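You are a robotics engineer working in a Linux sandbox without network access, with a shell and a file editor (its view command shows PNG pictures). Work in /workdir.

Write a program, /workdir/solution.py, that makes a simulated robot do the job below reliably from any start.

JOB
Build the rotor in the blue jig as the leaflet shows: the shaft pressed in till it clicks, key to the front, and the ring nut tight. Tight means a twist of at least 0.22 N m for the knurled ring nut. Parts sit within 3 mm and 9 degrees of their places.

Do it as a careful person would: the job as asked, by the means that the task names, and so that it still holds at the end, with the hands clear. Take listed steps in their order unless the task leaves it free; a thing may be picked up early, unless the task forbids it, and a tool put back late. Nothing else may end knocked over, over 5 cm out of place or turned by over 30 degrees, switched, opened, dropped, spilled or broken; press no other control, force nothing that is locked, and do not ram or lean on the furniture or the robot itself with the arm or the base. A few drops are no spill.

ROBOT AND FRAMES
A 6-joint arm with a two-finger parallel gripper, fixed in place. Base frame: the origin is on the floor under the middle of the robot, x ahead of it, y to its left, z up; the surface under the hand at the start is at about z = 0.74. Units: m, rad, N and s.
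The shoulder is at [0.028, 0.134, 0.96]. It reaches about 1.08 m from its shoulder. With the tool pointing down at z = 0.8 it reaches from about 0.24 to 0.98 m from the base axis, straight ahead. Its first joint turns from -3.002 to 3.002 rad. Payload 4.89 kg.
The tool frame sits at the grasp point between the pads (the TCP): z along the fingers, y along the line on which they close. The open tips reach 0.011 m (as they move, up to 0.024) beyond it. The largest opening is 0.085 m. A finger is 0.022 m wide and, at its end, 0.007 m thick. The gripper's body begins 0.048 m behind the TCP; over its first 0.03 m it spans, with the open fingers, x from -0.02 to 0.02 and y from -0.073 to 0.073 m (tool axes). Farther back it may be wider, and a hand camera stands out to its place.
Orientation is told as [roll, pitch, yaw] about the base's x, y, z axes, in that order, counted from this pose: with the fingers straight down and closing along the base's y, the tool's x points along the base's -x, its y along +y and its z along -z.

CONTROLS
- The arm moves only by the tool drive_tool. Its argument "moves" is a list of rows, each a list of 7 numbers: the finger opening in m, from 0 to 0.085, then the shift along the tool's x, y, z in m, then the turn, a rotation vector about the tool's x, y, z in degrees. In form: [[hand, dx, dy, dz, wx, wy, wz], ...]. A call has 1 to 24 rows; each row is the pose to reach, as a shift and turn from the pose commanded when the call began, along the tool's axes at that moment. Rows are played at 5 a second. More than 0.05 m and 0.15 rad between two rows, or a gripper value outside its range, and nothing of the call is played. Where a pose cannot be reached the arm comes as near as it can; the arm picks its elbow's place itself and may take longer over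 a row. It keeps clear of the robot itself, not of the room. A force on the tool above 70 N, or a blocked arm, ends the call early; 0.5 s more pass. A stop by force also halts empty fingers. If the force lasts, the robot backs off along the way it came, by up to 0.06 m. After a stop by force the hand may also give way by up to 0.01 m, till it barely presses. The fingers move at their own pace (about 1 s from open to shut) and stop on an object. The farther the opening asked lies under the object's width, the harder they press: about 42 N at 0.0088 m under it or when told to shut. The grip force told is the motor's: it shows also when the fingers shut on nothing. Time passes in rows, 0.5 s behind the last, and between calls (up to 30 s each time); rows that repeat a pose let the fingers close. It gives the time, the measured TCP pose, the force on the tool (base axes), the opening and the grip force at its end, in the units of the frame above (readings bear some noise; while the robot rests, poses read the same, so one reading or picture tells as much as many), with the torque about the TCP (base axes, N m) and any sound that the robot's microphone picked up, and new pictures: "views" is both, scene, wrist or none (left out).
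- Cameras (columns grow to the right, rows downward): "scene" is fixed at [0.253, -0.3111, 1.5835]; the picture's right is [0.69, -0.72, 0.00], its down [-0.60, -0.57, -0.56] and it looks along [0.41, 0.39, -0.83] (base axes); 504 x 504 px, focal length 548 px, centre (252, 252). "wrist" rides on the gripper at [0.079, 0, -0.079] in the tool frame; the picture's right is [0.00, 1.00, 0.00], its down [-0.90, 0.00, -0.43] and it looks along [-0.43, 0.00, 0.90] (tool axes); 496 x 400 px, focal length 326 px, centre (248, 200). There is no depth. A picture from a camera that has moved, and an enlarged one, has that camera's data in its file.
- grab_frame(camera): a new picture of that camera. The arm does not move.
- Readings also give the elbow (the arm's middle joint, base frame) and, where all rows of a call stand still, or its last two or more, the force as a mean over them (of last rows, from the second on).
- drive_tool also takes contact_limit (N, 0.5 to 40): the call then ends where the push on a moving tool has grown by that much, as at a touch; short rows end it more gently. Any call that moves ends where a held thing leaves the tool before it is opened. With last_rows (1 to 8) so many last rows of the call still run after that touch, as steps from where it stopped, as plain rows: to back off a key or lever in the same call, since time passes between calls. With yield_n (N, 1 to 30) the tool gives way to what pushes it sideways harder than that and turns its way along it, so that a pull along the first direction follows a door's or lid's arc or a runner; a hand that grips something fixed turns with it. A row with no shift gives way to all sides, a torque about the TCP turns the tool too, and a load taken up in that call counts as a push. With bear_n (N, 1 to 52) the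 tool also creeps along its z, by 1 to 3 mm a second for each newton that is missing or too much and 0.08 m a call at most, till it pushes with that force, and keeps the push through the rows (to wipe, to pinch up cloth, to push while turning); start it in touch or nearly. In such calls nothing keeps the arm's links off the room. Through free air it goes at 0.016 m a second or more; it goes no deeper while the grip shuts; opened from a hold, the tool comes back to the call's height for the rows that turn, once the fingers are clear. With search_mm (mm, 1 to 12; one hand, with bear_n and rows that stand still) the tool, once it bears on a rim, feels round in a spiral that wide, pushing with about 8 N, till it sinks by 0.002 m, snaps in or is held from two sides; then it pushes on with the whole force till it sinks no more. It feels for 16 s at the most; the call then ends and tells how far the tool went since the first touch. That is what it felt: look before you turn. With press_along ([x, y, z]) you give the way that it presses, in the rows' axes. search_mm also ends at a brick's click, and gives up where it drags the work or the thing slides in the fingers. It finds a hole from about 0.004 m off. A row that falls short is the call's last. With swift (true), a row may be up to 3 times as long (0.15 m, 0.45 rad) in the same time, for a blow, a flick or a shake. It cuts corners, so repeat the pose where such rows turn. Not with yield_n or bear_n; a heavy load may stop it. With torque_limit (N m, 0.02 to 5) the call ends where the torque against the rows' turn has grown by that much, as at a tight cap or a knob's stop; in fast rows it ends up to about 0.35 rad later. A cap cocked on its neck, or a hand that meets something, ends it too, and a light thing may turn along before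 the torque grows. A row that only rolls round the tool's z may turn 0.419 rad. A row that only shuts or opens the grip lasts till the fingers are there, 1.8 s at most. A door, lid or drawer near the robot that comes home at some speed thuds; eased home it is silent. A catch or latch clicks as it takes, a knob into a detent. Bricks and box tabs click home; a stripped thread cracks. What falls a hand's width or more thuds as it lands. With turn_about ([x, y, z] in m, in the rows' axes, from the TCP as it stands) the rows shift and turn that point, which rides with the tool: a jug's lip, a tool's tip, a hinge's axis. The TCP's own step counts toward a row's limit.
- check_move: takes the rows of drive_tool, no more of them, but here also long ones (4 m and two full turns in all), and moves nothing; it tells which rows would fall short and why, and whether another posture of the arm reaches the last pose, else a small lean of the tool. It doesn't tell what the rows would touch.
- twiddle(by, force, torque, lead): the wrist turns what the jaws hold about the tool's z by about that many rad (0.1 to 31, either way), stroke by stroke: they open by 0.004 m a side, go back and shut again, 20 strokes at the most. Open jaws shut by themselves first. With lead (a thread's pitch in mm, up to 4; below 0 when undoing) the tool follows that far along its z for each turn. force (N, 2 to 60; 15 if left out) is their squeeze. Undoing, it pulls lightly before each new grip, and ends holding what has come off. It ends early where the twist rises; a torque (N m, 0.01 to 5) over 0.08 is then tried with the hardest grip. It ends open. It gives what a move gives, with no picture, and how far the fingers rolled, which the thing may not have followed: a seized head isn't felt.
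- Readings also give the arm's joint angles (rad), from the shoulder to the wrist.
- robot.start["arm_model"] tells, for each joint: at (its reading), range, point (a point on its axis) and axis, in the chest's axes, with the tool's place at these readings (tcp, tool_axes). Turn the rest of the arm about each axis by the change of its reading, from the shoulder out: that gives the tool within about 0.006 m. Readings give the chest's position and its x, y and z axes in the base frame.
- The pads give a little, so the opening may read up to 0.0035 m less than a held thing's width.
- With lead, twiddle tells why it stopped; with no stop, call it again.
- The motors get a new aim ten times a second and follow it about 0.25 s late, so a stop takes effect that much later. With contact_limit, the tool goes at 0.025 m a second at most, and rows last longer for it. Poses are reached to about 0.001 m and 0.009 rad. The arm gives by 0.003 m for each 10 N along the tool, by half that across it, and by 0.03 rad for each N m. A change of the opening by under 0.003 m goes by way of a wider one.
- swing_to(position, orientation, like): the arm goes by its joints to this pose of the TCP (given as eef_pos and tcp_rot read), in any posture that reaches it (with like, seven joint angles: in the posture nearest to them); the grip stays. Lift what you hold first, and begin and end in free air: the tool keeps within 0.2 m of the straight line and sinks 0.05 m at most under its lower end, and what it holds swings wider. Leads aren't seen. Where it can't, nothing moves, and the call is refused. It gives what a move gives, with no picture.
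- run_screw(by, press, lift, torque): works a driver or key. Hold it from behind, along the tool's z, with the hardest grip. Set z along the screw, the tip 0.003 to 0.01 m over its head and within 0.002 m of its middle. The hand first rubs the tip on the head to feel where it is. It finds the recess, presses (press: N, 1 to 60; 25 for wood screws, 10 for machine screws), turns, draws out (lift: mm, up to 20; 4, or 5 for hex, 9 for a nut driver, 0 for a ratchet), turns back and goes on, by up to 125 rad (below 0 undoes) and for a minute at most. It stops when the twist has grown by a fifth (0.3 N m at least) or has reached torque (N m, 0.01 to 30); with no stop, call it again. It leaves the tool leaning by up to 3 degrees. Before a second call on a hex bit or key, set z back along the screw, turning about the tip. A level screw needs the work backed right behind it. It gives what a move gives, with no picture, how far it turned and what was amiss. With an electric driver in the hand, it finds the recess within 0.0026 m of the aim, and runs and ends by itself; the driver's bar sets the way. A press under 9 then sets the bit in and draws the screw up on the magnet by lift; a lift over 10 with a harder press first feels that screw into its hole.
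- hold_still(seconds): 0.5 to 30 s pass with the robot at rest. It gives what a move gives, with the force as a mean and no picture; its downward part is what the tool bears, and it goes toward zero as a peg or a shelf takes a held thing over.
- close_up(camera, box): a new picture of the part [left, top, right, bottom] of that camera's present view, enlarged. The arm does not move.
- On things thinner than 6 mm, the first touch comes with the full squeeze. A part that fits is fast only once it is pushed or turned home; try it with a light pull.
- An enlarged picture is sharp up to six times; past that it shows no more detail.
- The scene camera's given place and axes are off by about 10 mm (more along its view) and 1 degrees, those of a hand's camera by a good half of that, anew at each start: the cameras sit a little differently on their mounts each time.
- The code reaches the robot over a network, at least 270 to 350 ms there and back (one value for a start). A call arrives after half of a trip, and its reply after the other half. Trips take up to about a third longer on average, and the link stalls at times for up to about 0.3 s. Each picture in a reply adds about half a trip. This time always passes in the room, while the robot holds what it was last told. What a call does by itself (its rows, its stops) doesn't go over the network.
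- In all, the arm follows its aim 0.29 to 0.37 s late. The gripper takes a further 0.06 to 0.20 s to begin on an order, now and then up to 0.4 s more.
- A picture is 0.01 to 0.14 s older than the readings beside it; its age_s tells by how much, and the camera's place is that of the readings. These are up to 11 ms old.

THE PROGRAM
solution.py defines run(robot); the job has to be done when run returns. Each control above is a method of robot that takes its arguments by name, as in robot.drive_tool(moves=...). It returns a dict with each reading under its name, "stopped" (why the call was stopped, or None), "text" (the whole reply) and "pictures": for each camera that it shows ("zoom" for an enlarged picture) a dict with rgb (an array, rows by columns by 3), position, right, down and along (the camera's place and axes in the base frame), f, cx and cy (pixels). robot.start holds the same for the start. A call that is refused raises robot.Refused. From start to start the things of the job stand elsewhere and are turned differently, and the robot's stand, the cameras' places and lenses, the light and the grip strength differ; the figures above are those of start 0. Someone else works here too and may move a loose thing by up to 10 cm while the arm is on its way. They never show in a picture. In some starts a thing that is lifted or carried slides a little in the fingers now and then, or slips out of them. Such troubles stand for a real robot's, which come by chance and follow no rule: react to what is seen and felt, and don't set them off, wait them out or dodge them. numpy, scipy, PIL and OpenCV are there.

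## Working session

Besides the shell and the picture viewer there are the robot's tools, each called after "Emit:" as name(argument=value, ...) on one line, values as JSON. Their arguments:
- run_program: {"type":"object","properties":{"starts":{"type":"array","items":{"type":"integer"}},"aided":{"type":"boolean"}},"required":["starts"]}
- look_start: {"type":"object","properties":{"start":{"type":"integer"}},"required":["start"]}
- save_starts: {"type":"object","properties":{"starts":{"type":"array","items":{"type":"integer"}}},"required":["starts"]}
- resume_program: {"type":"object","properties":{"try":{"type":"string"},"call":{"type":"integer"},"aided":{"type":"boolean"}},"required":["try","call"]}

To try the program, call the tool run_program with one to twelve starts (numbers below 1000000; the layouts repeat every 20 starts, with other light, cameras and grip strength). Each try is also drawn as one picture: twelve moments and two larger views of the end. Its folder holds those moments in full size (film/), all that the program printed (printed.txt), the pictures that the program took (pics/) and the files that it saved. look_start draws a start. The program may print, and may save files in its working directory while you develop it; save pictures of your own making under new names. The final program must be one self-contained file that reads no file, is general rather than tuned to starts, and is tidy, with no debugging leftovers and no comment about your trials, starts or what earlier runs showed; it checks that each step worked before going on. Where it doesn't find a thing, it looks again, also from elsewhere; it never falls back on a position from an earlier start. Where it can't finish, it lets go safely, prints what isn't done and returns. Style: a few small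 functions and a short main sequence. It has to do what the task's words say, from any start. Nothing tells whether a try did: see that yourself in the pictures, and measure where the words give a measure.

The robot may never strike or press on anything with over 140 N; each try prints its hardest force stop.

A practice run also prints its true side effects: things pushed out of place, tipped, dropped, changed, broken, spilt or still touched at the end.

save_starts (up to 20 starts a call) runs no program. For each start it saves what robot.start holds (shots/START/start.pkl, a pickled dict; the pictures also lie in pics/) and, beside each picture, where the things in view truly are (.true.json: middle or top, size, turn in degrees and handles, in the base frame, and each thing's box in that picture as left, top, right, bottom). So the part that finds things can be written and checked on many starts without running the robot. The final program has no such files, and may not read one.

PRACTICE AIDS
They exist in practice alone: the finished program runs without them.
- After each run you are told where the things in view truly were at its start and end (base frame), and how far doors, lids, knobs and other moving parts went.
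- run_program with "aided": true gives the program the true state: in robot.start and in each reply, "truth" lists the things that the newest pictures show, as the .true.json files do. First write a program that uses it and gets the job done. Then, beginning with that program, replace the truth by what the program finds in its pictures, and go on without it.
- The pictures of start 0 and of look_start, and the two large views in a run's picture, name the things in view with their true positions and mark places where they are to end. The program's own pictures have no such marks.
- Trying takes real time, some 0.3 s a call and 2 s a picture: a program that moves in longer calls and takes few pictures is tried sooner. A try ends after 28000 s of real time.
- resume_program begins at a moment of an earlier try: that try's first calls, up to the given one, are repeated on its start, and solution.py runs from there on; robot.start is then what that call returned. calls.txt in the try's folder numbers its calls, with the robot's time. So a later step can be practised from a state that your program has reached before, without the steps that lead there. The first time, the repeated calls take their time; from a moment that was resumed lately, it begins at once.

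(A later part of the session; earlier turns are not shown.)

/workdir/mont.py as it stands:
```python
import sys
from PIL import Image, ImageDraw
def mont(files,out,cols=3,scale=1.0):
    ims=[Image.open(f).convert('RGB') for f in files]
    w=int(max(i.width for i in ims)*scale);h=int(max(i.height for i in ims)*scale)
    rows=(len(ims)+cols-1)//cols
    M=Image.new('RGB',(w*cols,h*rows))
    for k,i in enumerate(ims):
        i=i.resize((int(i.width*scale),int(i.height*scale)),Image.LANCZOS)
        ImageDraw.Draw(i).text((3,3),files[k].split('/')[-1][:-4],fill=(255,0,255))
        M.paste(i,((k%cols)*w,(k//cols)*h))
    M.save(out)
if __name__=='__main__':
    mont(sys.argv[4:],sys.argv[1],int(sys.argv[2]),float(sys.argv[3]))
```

```bash
cd /workdir; d=$(ls -d runs/* | tail -1); grep -v '^   t=' $d/printed.txt | cut -c1-220 | tail -n +12 | head -110
```

```text
blob jig [0.67 0.04] [ 88. 129.] 0.98 [0.12 0.37] [-0.47 -0.05  0.2 ]
blob lamination pack [0.55 0.04] [58. 58.] 0.79 [0.31 0.17] [-1.03  0.33  0.4 ]
blob stand [0.75 0.21] [46. 70.] 0.9 [0.32 0.12] [-0.17  0.29  0.55]
blob lamination pack [0.64 0.21] [60. 60.] 0.78 [ 0.33 -0.22] [-0.24  0.57  0.63]
blob lamination pack [0.59 0.34] [58. 58.] 0.79 [0.31 0.16] [-0.65  0.37  0.42]
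blob tray [ 0.73 -0.17] [ 38. 196.] 0.96 [0.32 0.1 ] [-0.64  0.36  0.5 ]
blob ball bearing [ 0.65 -0.25] [27. 27.] 0.8 [0.5  0.09] [-0.53 -0.13  0.28]
blob ring nut [ 0.51 -0.18] [32. 37.] 0.75 [0.3 0.2] [-1.32 -0.38 -0.32]
blob end ring [ 0.59 -0.07] [58. 60.] 0.79 [ 0.38 -0.3 ] [-0.23  0.45  0.56]
blob jig [0.67 0.04] [ 88. 127.] 0.99 [0.14 0.36] [-0.24 -0.08  0.22]
blob lamination pack [0.55 0.04] [58. 58.] 0.79 [0.31 0.17] [-0.74  0.22  0.31]
blob end ring [0.64 0.2 ] [59. 59.] 0.78 [ 0.46 -0.39] [-0.05  0.33  0.48]
blob other [0.77 0.27] [10. 12.] 0.86 [0.28 0.12] [0.03 0.41 0.45]
blob tray [ 0.73 -0.18] [ 38. 196.] 0.99 [0.33 0.1 ] [-0.28  0.49  0.58]
blob ball bearing [ 0.65 -0.26] [27. 28.] 0.79 [0.4  0.06] [-0.29  0.09  0.53]
blob ring nut [ 0.51 -0.19] [33. 34.] 0.75 [0.3  0.19] [-1.1  -0.41 -0.34]
blob end ring [ 0.59 -0.07] [58. 58.] 0.78 [ 0.48 -0.41] [-0.12  0.04  0.12]
things [('jig', [674, 35]), ('ball bearing', [653, -258]), ('lamination pack', [639, 213]), ('stand', [752, 207]), ('tray', [733, -183]), ('lamination pack', [595, 336]), ('end ring', [590, -67]), ('lamination pack', [54
jig view [676.1, 35.2, 765.8, 0.2, -0.1, 179.8] 1.00
jig view [672.2, 35.1, 767.9, 0.2, -0.0, 179.9] 0.96
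jig view [678.3, 35.5, 765.2, 0.2, -0.1, 179.7] 0.98
jig view [683.5, 34.7, 766.1, -0.1, 0.2, 179.8] 1.00
jig view [675.0, 42.9, 765.5, 0.1, -0.3, 179.8] 0.94
jig view [675.0, 43.1, 766.2, 0.2, -0.4, 179.8] 0.96
mount [ 3.63  8.64 -7.48  1.8   2.9   0.75] jig [680.0, 39.6, 776.1, 0.0, -0.0, 179.9] rms 0.37
camera [-78.6, -0.0, 78.8, 154.6, 0.0, 90.0] bias [ 0.48 -0.37 -0.67] res 0.10
blob jig [0.68 0.04] [ 89. 130.] 0.99 [0.12 0.37] [-0.47 -0.05  0.16]
blob lamination pack [0.55 0.04] [60. 60.] 0.78 [0.31 0.17] [-1.07  0.33  0.4 ]
blob stand [0.76 0.21] [45. 72.] 0.95 [0.32 0.12] [-0.18  0.3   0.55]
blob lamination pack [0.65 0.22] [60. 62.] 0.79 [ 0.33 -0.22] [-0.23  0.57  0.63]
blob lamination pack [0.6  0.34] [60. 60.] 0.79 [0.31 0.16] [-0.67  0.37  0.43]
blob tray [ 0.74 -0.17] [ 38. 198.] 1.0 [0.32 0.1 ] [-0.65  0.36  0.5 ]
blob ball bearing [ 0.66 -0.25] [27. 28.] 0.77 [0.49 0.09] [-0.54 -0.14  0.3 ]
blob ring nut [ 0.52 -0.18] [33. 37.] 0.76 [0.3 0.2] [-1.33 -0.39 -0.31]
blob end ring [ 0.6  -0.06] [60. 60.] 0.79 [ 0.38 -0.31] [-0.24  0.46  0.55]
blob jig [0.68 0.04] [ 90. 129.] 0.99 [0.14 0.36] [-0.24 -0.08  0.27]
blob lamination pack [0.55 0.05] [58. 60.] 0.79 [0.31 0.17] [-0.73  0.22  0.31]
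blob end ring [0.65 0.21] [60. 60.] 0.79 [ 0.46 -0.39] [-0.04  0.33  0.48]
blob other [0.78 0.28] [10. 14.] 0.79 [0.28 0.12] [0.03 0.4  0.45]
blob tray [ 0.74 -0.18] [ 39. 200.] 0.96 [0.33 0.1 ] [-0.24  0.49  0.58]
blob ball bearing [ 0.66 -0.25] [28. 28.] 0.77 [0.4  0.06] [-0.33  0.11  0.55]
blob ring nut [ 0.52 -0.18] [32. 37.] 0.75 [0.3  0.19] [-1.12 -0.41 -0.34]
blob end ring [ 0.6  -0.07] [58. 60.] 0.8 [ 0.48 -0.41] [-0.14  0.04  0.11]
things [('jig', [681, 40]), ('ball bearing', [660, -253]), ('stand', [761, 211]), ('lamination pack', [646, 216]), ('tray', [741, -176]), ('lamination pack', [601, 342]), ('end ring', [596, -63]), ('lamination pack', [55
fit001 find shaft: [760.0, 209.8, 857.1, 0.0, -0.0, -140.2] share 0.83
grip [760.0, 209.8, 859.3, 0.0, 0.0, 39.8] clearance 1.000
fit002 near shaft: [760.1, 209.5, 857.1, 0.0, -0.0, -140.1] share 0.92
fit003 held shaft [0.1, 0.2, -4.3, 0.3, -0.3, 179.8] was [-0.8, 0.0, -2.8, 0.1, 0.0, 179.7]: [681.4, 41.3, 892.0, 0.1, -0.4, -179.8] share 0.86
short by 1.1
short by 1.0
short by 0.6
short by -0.0
fit004 seated [-1.0, -0.2, -0.3, 0.0, -0.3, 0.3]: [681.0, 39.8, 866.9, 0.0, -0.3, -179.8] share 0.93
fit005 find end ring: [593.8, -64.3, 748.0, -0.0, 0.0, -74.8] share 1.00
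grip [593.8, -64.3, 760.9, 0.0, 0.0, 55.0] clearance 0.049
fit006 near end ring: [593.9, -65.6, 748.0, -0.0, 0.0, -73.8] share 0.64
fit007 held end ring [1.2, 0.1, -15.3, -0.0, -0.2, -130.9] was [0.1, 0.0, -13.7, 0.0, -0.0, -129.7]: [680.4, 38.0, 880.6, 0.0, -0.2, 178.8] share 0.87
short by 17.0 / 0.2
fit008 seated [0.1, -0.7, 1.2, 0.0, -0.0, 1.0]: [679.9, 40.3, 791.3, 0.0, -0.0, -179.2] share 0.73
fit009 find lamination pack: [554.2, 44.5, 758.0, 0.0, -0.0, 157.9] share 1.00
grip [554.2, 44.5, 764.7, 0.0, 0.0, -5.0] clearance 0.016
fit010 near lamination pack: [553.7, 44.5, 758.0, 0.0, -0.0, 157.9] share 0.57
fit011 held lamination pack [0.4, 0.1, -8.4, 0.1, -0.2, 163.2] was [-1.0, 0.0, -6.9, 0.1, 0.0, 163.2]: [682.3, 40.0, 889.6, -0.2, -0.5, 179.7] share 0.96
short by 6.1 / 0.3
fit012 seated [0.2, 0.1, 0.8, 0.0, -0.0, 0.4]: [679.8, 39.5, 808.9, 0.0, -0.0, -179.7] share 0.84
fit013 find lamination pack: [641.3, 214.9, 758.0, 0.0, 0.0, -132.7] share 0.24
fit014 find lamination pack: [600.9, 339.9, 758.0, 0.0, 0.0, 11.2] share 0.99
grip [600.9, 339.9, 764.7, 0.0, 0.0, -85.0] clearance 0.029
fit015 near lamination pack: [601.6, 341.2, 758.0, 0.0, 0.0, 11.2] share 0.49
fit016 find lamination pack: [641.3, 214.9, 758.0, 0.0, 0.0, -133.6] share 0.25
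fit017 find lamination pack: [601.0, 339.9, 758.0, 0.0, 0.0, 11.2] share 0.99
grip [601.0, 339.9, 764.7, 0.0, 0.0, -85.0] clearance 0.029
fit018 near lamination pack: [601.8, 341.2, 758.0, 0.0, 0.0, 11.3] share 0.46
fit019 find lamination pack: [641.5, 214.7, 758.0, 0.0, 0.0, -135.4] share 0.26
fit020 find lamination pack: [600.6, 339.8, 758.0, 0.0, 0.0, 11.2] share 0.99
grip [600.6, 339.8, 764.7, 0.0, 0.0, -85.0] clearance 0.028
fit021 near lamination pack: [601.7, 341.0, 758.0, 0.0, 0.0, 11.3] share 0.45
fit022 find lamination pack: [641.1, 214.6, 758.0, 0.0, 0.0, -133.4] share 0.23
fit023 find lamination pack: [600.7, 339.8, 758.0, 0.0, 0.0, 11.2] share 0.99
grip [600.7, 339.8, 764.7, 0.0, 0.0, -85.0] clearance 0.029
fit024 near lamination pack: [602.0, 341.0, 758.0, 0.0, 0.0, 11.3] share 0.50
fit025 held lamination pack [1.5, 0.1, -9.1, 0.0, 0.1, 95.9] was [0.7, 0.0, -7.6, -0.1, -0.1, 96.0]: [679.8, 40.9, 890.4, 0.0, 0.0, 179.6] share 0.99
short by 0.4 / 2.4
fit026 seated [-0.3, 0.1, 0.7, -0.0, 0.0, -0.2]: [680.3, 39.5, 826.8, 0.0, -0.0, 179.6] share 0.88
tray dark [-67. -66. -65. -64. -63. -22. -21. -20. -19.  21.  22.  23.  24.  65.  66.  67.  68.] min 58 med 184
fit027 find magnet: [739.6, -242.5, 778.5, 0.0, 0.0, 88.4] share 1.00
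grip [739.6, -242.5, 788.7, 0.0, 0.0, 88.4] clearance 0.001
fit028 near magnet: [740.2, -243.7, 778.5, 0.0, -0.0, 90.0] share 0.66
fit029 held magnet [0.6, 2.1, -10.9, -0.1, -0.1, -0.3] was [0.4, 0.0, -9.9, 0.3, -0.2, 0.2]: [693.0, 57.0, 906.6, -0.6, 0.1, 44.2] share 0.60
short by 1.2
tray dark [-22. -21. -20. -19.  21.  22.  23.  24.  64.  65.  66.  67.  68.] min 62 med 191
fit030 find magnet: [739.5, -197.7, 778.5, 0.0, 0.0, 89.5] share 0.98
grip [739.5, -197.7, 788.7, 0.0, 0.0, -90.5] clearance 0.001
fit031 near magnet: [740.2, -197.3, 778.5, 0.0, 0.0, 90.2] share 0.66
fit032 held magnet [4.2, -0.1, -17.6, 0.8, -2.4, 179.2] was [-0.7, 0.0, -10.6, 0.1, 0.1, 179.9]: [698.2, 20.7, 901.3, 0.9, -2.2, 133.9] share 0.66
short by -0.1
tray dark [21. 22. 23. 24. 64. 65. 66. 67. 68. 69.] min 59 med 190
fit033 find magnet: [736.6, -153.1, 778.5, 0.0, -0.0, 90.1] share 0.70
grip [736.6, -153.1, 788.7, 0.0, 0.0, -89.9] clearance 0.001
fit034 near magnet: [740.5, -152.0, 778.5, -0.0, -0.0, 90.1] share 0.70
fit035 held magnet [6.0, -0.1, -16.6, 0.6, -2.4, 179.4] was [0.9, 0.0, -9.6, -0.1, -0.1, -179.6]: [670.6, 51.1, 902.1, 0.8, -2.2, 133.1] share 0.66
short by 2.3
tray dark [62. 63. 64. 65. 66. 67. 68. 69.] min 57 med 193
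fit036 find magnet: [739.9, -108.2, 778.5, 0.0, -0.0, 91.2] share 1.00
grip [739.9, -108.2, 788.7, 0.0, 0.0, 91.2] clearance 0.001
fit037 near magnet: [740.2, -108.5, 778.5, -0.0, -0.0, 89.9] share 0.70
fit038 held magnet [1.5, 2.2, -13.6, -0.3, 1.2, -0.2] was [-0.7, 0.0, -9.7, -0.3, -0.0, -0.2]: [664.9, 28.8, 904.1, 0.0, 1.5, 44.5] share 0.60
short by 0.8
blob tray [ 0.74 -0.18] [ 38. 200.] 1.0 [0.33 0.1 ] [0.16 0.57 0.61]
blob ball bearing [ 0.66 -0.25] [28. 28.] 0.8 [0.42 0.07] [-0.33  0.07  0.54]
```

```bash
cd /workdir; d=runs/007_start0; grep -v '^blob' $d/printed.txt | cut -c1-200 | awk '/fit003/,/fit004/' ; echo ....; grep -v '^blob' $d/printed.txt | cut -c1-200 | awk '/fit039/,/fit054/' | grep -v '^\(joint\|chest\|elbow\|things\|eef\|tcp\|force\|moment\|grasp\|grip_\|t:\)' | awk '/^   t=/{if(!f)next} /short by/{f=1} /fit.*seated/{f=0} {print}' | head -70; python3 mont.py v/a.png 4 0.9 $d/fit{003,006,007,015,028,029,032,033,035,041,043,057}.jpg
```

```text
fit003 held shaft [0.1, 0.2, -4.3, 0.3, -0.3, 179.8] was [-0.8, 0.0, -2.8, 0.1, 0.0, 179.7]: [681.4, 41.3, 892.0, 0.1, -0.4, -179.8] share 0.86
   t=62.4 [681.1, 39.3, 896.1, 0.2, 0.0, -0.1] F[0.5, -0.2, -1.1] M[0.02, 0.0, -0.03] w=9.8 g=41.5  
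   t=63.7 [681.1, 39.6, 895.2, 0.2, 0.0, 0.0] F[0.1, 0.3, -1.3] M[0.01, 0.03, -0.03] w=9.8 g=42.1  
   t=65.0 [680.4, 38.9, 895.9, -0.2, -0.3, 0.5] F[-0.4, 0.8, -2.1] M[0.0, 0.01, -0.01] w=9.8 g=42.0  
   t=69.0 [681.0, 39.6, 871.1, -0.1, 0.0, 0.5] F[0.0, 0.7, -3.0] M[-0.04, 0.02, 0.04] w=9.8 g=41.3 stopped in row 14: the force on the tool changed by as much as was ask {'heard': 'snap', 'stopped in 
short by 1.1
   t=71.8 [681.0, 39.5, 871.0, 0.1, -0.2, 0.6] F[-3.2, 4.4, 12.5] M[0.06, 0.05, 0.02] w=9.8 g=41.4  {'mean force': [-3.85, 4.41, 12.91]}
short by 1.0
   t=74.6 [681.1, 39.5, 870.6, 0.1, -0.2, 0.5] F[-6.4, 5.2, 23.5] M[0.07, 0.14, -0.03] w=9.8 g=42.1  {'mean force': [-5.93, 5.33, 22.29]}
short by 0.6
   t=77.4 [681.3, 39.5, 870.0, -0.2, -0.4, 0.2] F[-7.8, 3.7, 39.1] M[0.19, 0.22, -0.01] w=9.8 g=41.6  {'mean force': [-7.91, 4.39, 37.06]}
short by -0.0
   t=78.6 [681.3, 39.5, 870.0, -0.2, -0.5, 0.2] F[-8.0, 4.3, 36.4] M[0.11, 0.17, 0.0] w=9.8 g=42.2  
   t=81.1 [681.2, 39.6, 870.1, -0.1, -0.3, 0.2] F[0.2, -0.5, 0.3] M[0.0, -0.01, 0.02] w=22.3 g=0.1  {'mean force': [-0.18, 0.04, 0.08]}
   t=82.3 [680.4, 38.9, 896.7, -0.1, -0.4, 0.2] F[0.1, -0.4, -0.2] M[0.04, -0.03, 0.0] w=22.3 g=0.0  
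fit004 seated [-1.0, -0.2, -0.3, 0.0, -0.3, 0.3]: [681.0, 39.8, 866.9, 0.0, -0.3, -179.8] share 0.93
....
fit039 find end ring: [644.6, 214.6, 748.0, -0.0, -0.0, -136.4] share 1.00
grip [644.6, 214.6, 760.9, 0.0, 0.0, 20.0] clearance 0.066
fit040 near end ring: [644.1, 214.2, 748.0, -0.0, -0.0, -135.4] share 0.66
fit041 find end ring: [736.6, 136.9, 748.0, 0.0, -0.0, 156.5] share 1.00
grip [736.6, 136.9, 760.9, 0.0, 0.0, -65.0] clearance 0.008
fit042 near end ring: [737.3, 138.1, 748.0, 0.0, -0.0, 158.6] share 0.61
fit043 held end ring [1.8, 0.1, -15.0, -0.1, -0.1, -139.8] was [0.7, 0.0, -13.4, -0.1, 0.1, -138.0]: [680.6, 40.1, 879.8, 0.0, -0.3, 177.8] share 0.87
short by 0.6 / 2.6
   t=437.4 [679.1, 41.0, 849.7, -0.1, -0.0, -40.7] F[0.4, 0.5, -0.3] M[0.0, -0.01, -0.01] w=69.6 g=0.1  {'mean force': [-0.15, 0.05, 0.26]}
   t=438.8 [678.1, 41.4, 915.5, -0.1, -0.1, -40.7] F[0.4, -0.5, -0.5] M[-0.02, -0.03, 0.0] w=69.6 g=0.0  
fit044 seated [-0.2, -0.5, 1.2, -0.0, 0.0, -0.8]: [680.2, 40.1, 835.3, 0.0, -0.0, 179.1] share 0.81
fit045 find ring nut: [512.1, -181.0, 753.0, 0.0, 0.0, 0.0] share 0.97
grip [512.1, -181.0, 764.8, 0.0, 0.0, 0.0] clearance 1.000
fit046 near ring nut: [511.4, -180.8, 753.0, 0.0, 0.0, 0.0] share 0.49
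fit047 find ring nut: [512.0, -181.0, 753.0, 0.0, 0.0, 0.0] share 0.99
grip [512.0, -181.0, 764.8, 0.0, 0.0, 0.0] clearance 1.000
fit048 near ring nut: [511.4, -180.7, 753.0, -0.0, 0.0, 0.0] share 0.56
fit049 held ring nut [1.7, 0.1, -14.7, 0.0, 1.1, 0.2] was [0.4, 0.0, -11.6, -0.2, 0.1, 0.2]: [679.8, 40.1, 883.4, 0.3, 1.0, 0.0] share 0.82
short by 14.3 / 16.3
   t=541.6 [680.2, 39.9, 869.1, 0.4, 0.4, -159.9] F[0.6, 0.1, 0.2] M[-0.01, 0.0, -0.01] w=50.9 g=0.1  {'mean force': [-0.01, -0.18, 0.07], 'fingers rolled': 18.5, 'strokes': 7}
mean force: [-0.01, -0.18, 0.07]
fingers rolled: 18.5
strokes: 7
fit050 seated [-0.9, 0.1, 6.1, 0.0, 0.0, -0.0]: [680.9, 39.5, 853.2, 0.0, -0.0, 179.9] share 0.65
mean force: [0.11, -0.15, -0.08]
fingers rolled: 15.708
strokes: 6
fit051 seated [-0.7, -0.0, 1.9, 0.0, 0.0, -0.0]: [680.7, 39.6, 849.0, 0.0, -0.0, 179.9] share 0.64
mean force: [-0.03, 0.16, -0.01]
fingers rolled: 3.508
strokes: 4
stopped: the twist at the wrist rose to the torque asked for
fit052 seated [0.3, -0.7, 1.2, -0.0, 0.0, 0.0]: [679.7, 40.3, 848.3, 0.0, -0.0, 179.9] share 0.64
fit053 seated [0.4, -0.6, 2.2, -0.0, 0.0, -0.0]: [679.6, 40.2, 849.3, 0.0, -0.0, 179.9] share 0.50
fit054 find ball bearing: [658.3, -254.2, 748.0, 0.0, 0.0, 0.0] share 1.00
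```

View /workdir/v/a.png

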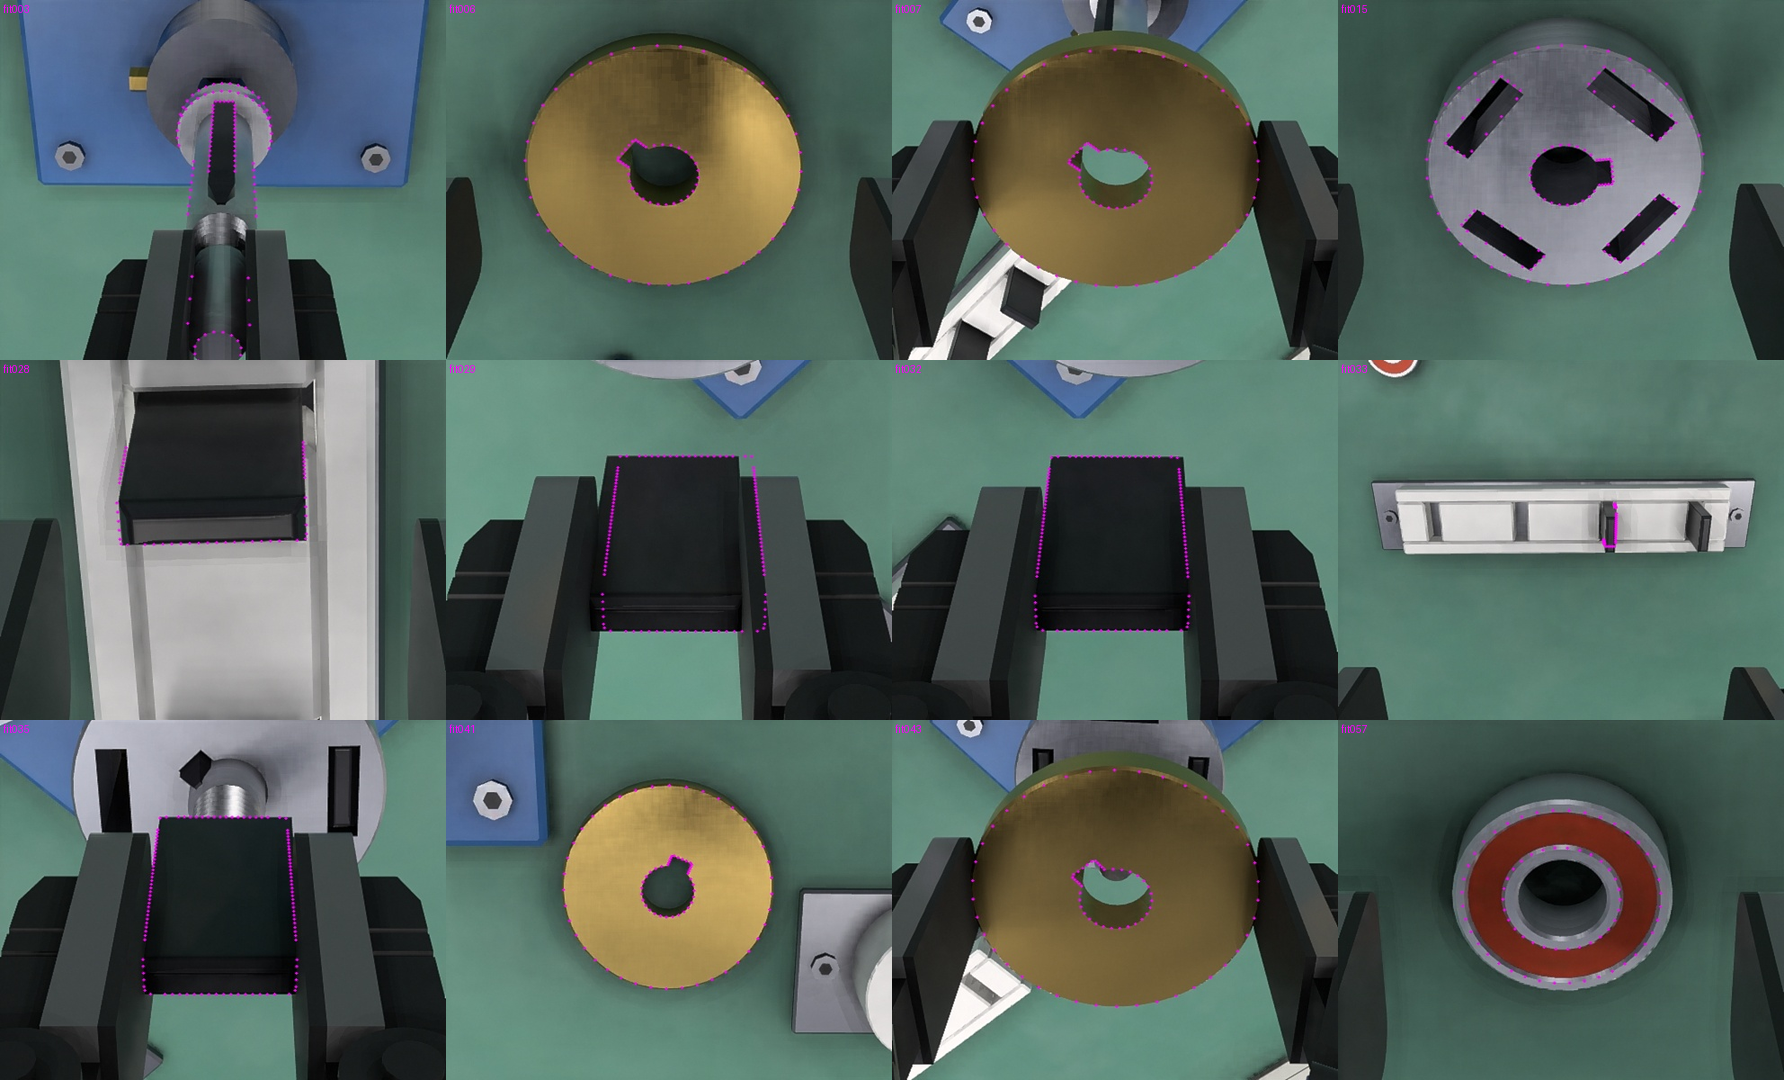

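```bash
cd /workdir; d=runs/007_start0; grep -v '^blob' $d/printed.txt | cut -c1-300 | awk '/fit040/,/fit041/' | cut -c1-330; grep -v '^blob' $d/printed.txt | awk '/fit049/,/fit053/' | grep -v '^\(joint\|chest\|elbow\|things\)' | cut -c1-250 | tr '\n' '|' | cut -c1-2500; echo; grep heard $d/printed.txt | cut -c1-30,150-300
```

```text
fit040 near end ring: [644.1, 214.2, 748.0, -0.0, -0.0, -135.4] share 0.66
   t=387.0 [643.9, 214.2, 760.6, 0.2, 0.0, 21.0] F[-0.3, -0.5, -0.4] M[-0.03, 0.01, 0.02] w=70.6 g=0.1  
   t=389.7 [643.8, 214.2, 760.7, -0.1, -0.1, 20.9] F[0.1, 0.0, 0.2] M[0.0, 0.02, 0.02] w=58.1 g=41.0  {'mean force': [-0.22, -0.02, 0.11]}
   t=391.5 [642.7, 213.2, 904.1, -0.1, -0.1, 20.9] F[1.0, -0.1, -1.5] M[0.01, 0.0, -0.04] w=58.1 g=41.2  
   t=394.5 [680.0, 39.7, 905.4, 0.2, -0.3, -24.0] F[1.1, 1.6, 0.3] M[0.06, -0.05, 0.02] w=7.2 g=1.8 stopped in row 7: the held thing left the tool; the commanded pose is  {'stopped in row 7': 'the held thing left the tool; the commanded pose is now the measured one'}
   t=395.7 [679.2, 39.5, 894.1, 0.1, -0.3, -23.5] F[-0.2, -0.4, -0.7] M[0.01, 0.02, 0.0] w=0.1 g=32.9  
   t=397.7 [679.1, 39.4, 914.8, 0.3, -0.1, -23.5] F[0.3, -0.3, 0.1] M[0.01, 0.03, 0.04] w=85.0 g=0.1  
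   t=399.5 [679.3, 40.0, 1075.1, 0.3, -0.1, -23.5] F[-0.3, -0.6, 0.0] M[0.0, -0.01, 0.0] w=85.0 g=0.0  
   t=402.0 [732.9, 289.8, 1076.2, 0.1, 24.7, 0.3] F[-0.1, 0.7, -0.6] M[0.01, -0.01, 0.02] w=85.0 g=0.0  
   t=404.9 [734.9, 10.1, 1074.1, 0.2, 25.1, 0.2] F[0.4, 0.0, -0.5] M[0.01, -0.03, -0.02] w=85.0 g=0.1  
   t=408.0 [735.9, -270.5, 1074.8, 0.1, 25.0, 0.2] F[0.2, 0.7, 0.1] M[0.0, -0.03, 0.02] w=85.0 g=0.0  
things [('jig', [682, 40]), ('ball bearing', [659, -253]), ('tray', [740, -176]), ('stand', [761, 211]), ('end ring', [739, 136]), ('ring nut', [515, -180])]
   t=412.2 [736.4, 136.0, 915.0, -0.1, 0.1, 0.2] F[0.0, -0.4, 0.0] M[-0.01, 0.0, 0.02] w=85.0 g=0.1  
fit041 find end ring: [736.6, 136.9, 748.0, 0.0, -0.0, 156.5] share 1.00
fit049 held ring nut [1.7, 0.1, -14.7, 0.0, 1.1, 0.2] was [0.4, 0.0, -11.6, -0.2, 0.1, 0.2]: [679.8, 40.1, 883.4, 0.3, 1.0, 0.0] share 0.82|   t=466.3 [679.7, 40.0, 896.8, 0.2, -0.1, -0.2] F[0.4, -1.0, -1.6] M[-0.06, -0.01, 0.02] w=33.6 g=41.8  |   t=467.5 [679.5, 38.4, 898.4, 0.2, -0.1, 0.3] F[-0.3, -0.6, -1.2] M[0.01, 0.0, -0.02] w=33.6 g=41.5  |   t=468.8 [679.6, 40.1, 898.1, 0.2, -0.1, -0.2] F[0.0, -0.8, -0.9] M[-0.01, -0.05, -0.01] w=33.6 g=41.6  |   t=471.6 [678.9, 39.4, 873.0, 0.2, -0.1, -0.2] F[-0.2, -0.7, 0.3] M[0.02, 0.0, 0.0] w=33.6 g=42.1 stopped in row 10: the force on the tool changed by as much as was ask {'stopped in row 10': "the force on the tool changed by as much as was asked; t|short by 14.3 / 16.3|   t=541.6 [680.2, 39.9, 869.1, 0.4, 0.4, -159.9] F[0.6, 0.1, 0.2] M[-0.01, 0.0, -0.01] w=50.9 g=0.1  {'mean force': [-0.01, -0.18, 0.07], 'fingers rolled': 18.5, 'strokes': 7}|t: 541.6|eef_pos: [0.6797, 0.0403, 0.8698]|tcp_rot: [0.007, 0.007, -2.791]|force: [0.6, 0.1, 0.2]|mean force: [-0.01, -0.18, 0.07]|moment: [-0.01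, 0.0, -0.01]|grip_width: 0.0509|grasp_force: 0.1|fingers rolled: 18.5|strokes: 7|fit050 seated [-0.9, 0.1, 6.1, 0.0, 0.0, -0.0]: [680.9, 39.5, 853.2, 0.0, -0.0, 179.9] share 0.65|   t=608.6 [680.4, 39.6, 865.9, -0.4, 0.0, -159.4] F[0.2, -0.4, 0.6] M[-0.01, -0.02, -0.02] w=50.9 g=0.0  {'mean force': [0.11, -0.15, -0.08], 'fingers rolled': 15.708, 'strokes': 6}|t: 608.6|eef_pos: [0.6799, 0.04, 0.8666]|tcp_rot: [-0.007, 0.0, -2.782]|force: [0.2, -0.4, 0.6]|mean force: [0.11, -0.15, -0.08]|moment: [-0.01, -0.02, -0.02]|grip_width: 0.0509|grasp_force: 0.0|fingers rolled: 15.708|strokes: 6|fit051 seated [-0.7, -0.0, 1.9, 0.0, 0.0, -0.0]: [680.7, 39.6, 849.0, 0.0, -0.0, 179.9] share 0.64|   t=646.6 [680.3, 39.8, 865.7, 0.2, 0.1, -28.4] F[0.4, -0.8, -0.3] M[0.0, 0.04, 0.03] w=50.9 g=0.1 the twist at the wrist rose to the torque asked for {'mean force': [-0.03, 0.16, -0.01], 'fingers rolled': 3.508, 'strokes': 4}|t: 646.6|eef_pos: [0.6798, 0.0402, 0.8664]|tcp_rot: [0.003, 0.002, -0.496]|force: [0.4, -0.8, -0.3]|mean force: [-0.03, 0.16, -0.01]|moment: [0.0, 0.04, 0.03]|grip_width: 0.0509|grasp_force: 0.1|fingers rolled: 3.508|strokes: 4|stopped: the twist at the wrist rose to the torque asked for|fit052 seated [0.3, -0.7, 1.2, -0.0, 0.0, 0.0]: [679.7, 40.3, 848.3, 0.0, -0.0, 179.9] share 0.64|   t=648.7 [680.3, 39.8, 865.7, 0.2, 0.1, -28.4] F[0.4, 0.3, 0.3] M[0.02, 0.02, -0.04] w=45.4 g=0.0  {'mean force': [0.0, -0.12, -0.04]}|   t=6

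   t=69.0 [681.0, 39.6, 871.1,y as much as was ask {'heard': 'snap', 'stopped in row 14': "the force on the tool changed by as much as was asked; the commanded pose now lies on the 
```

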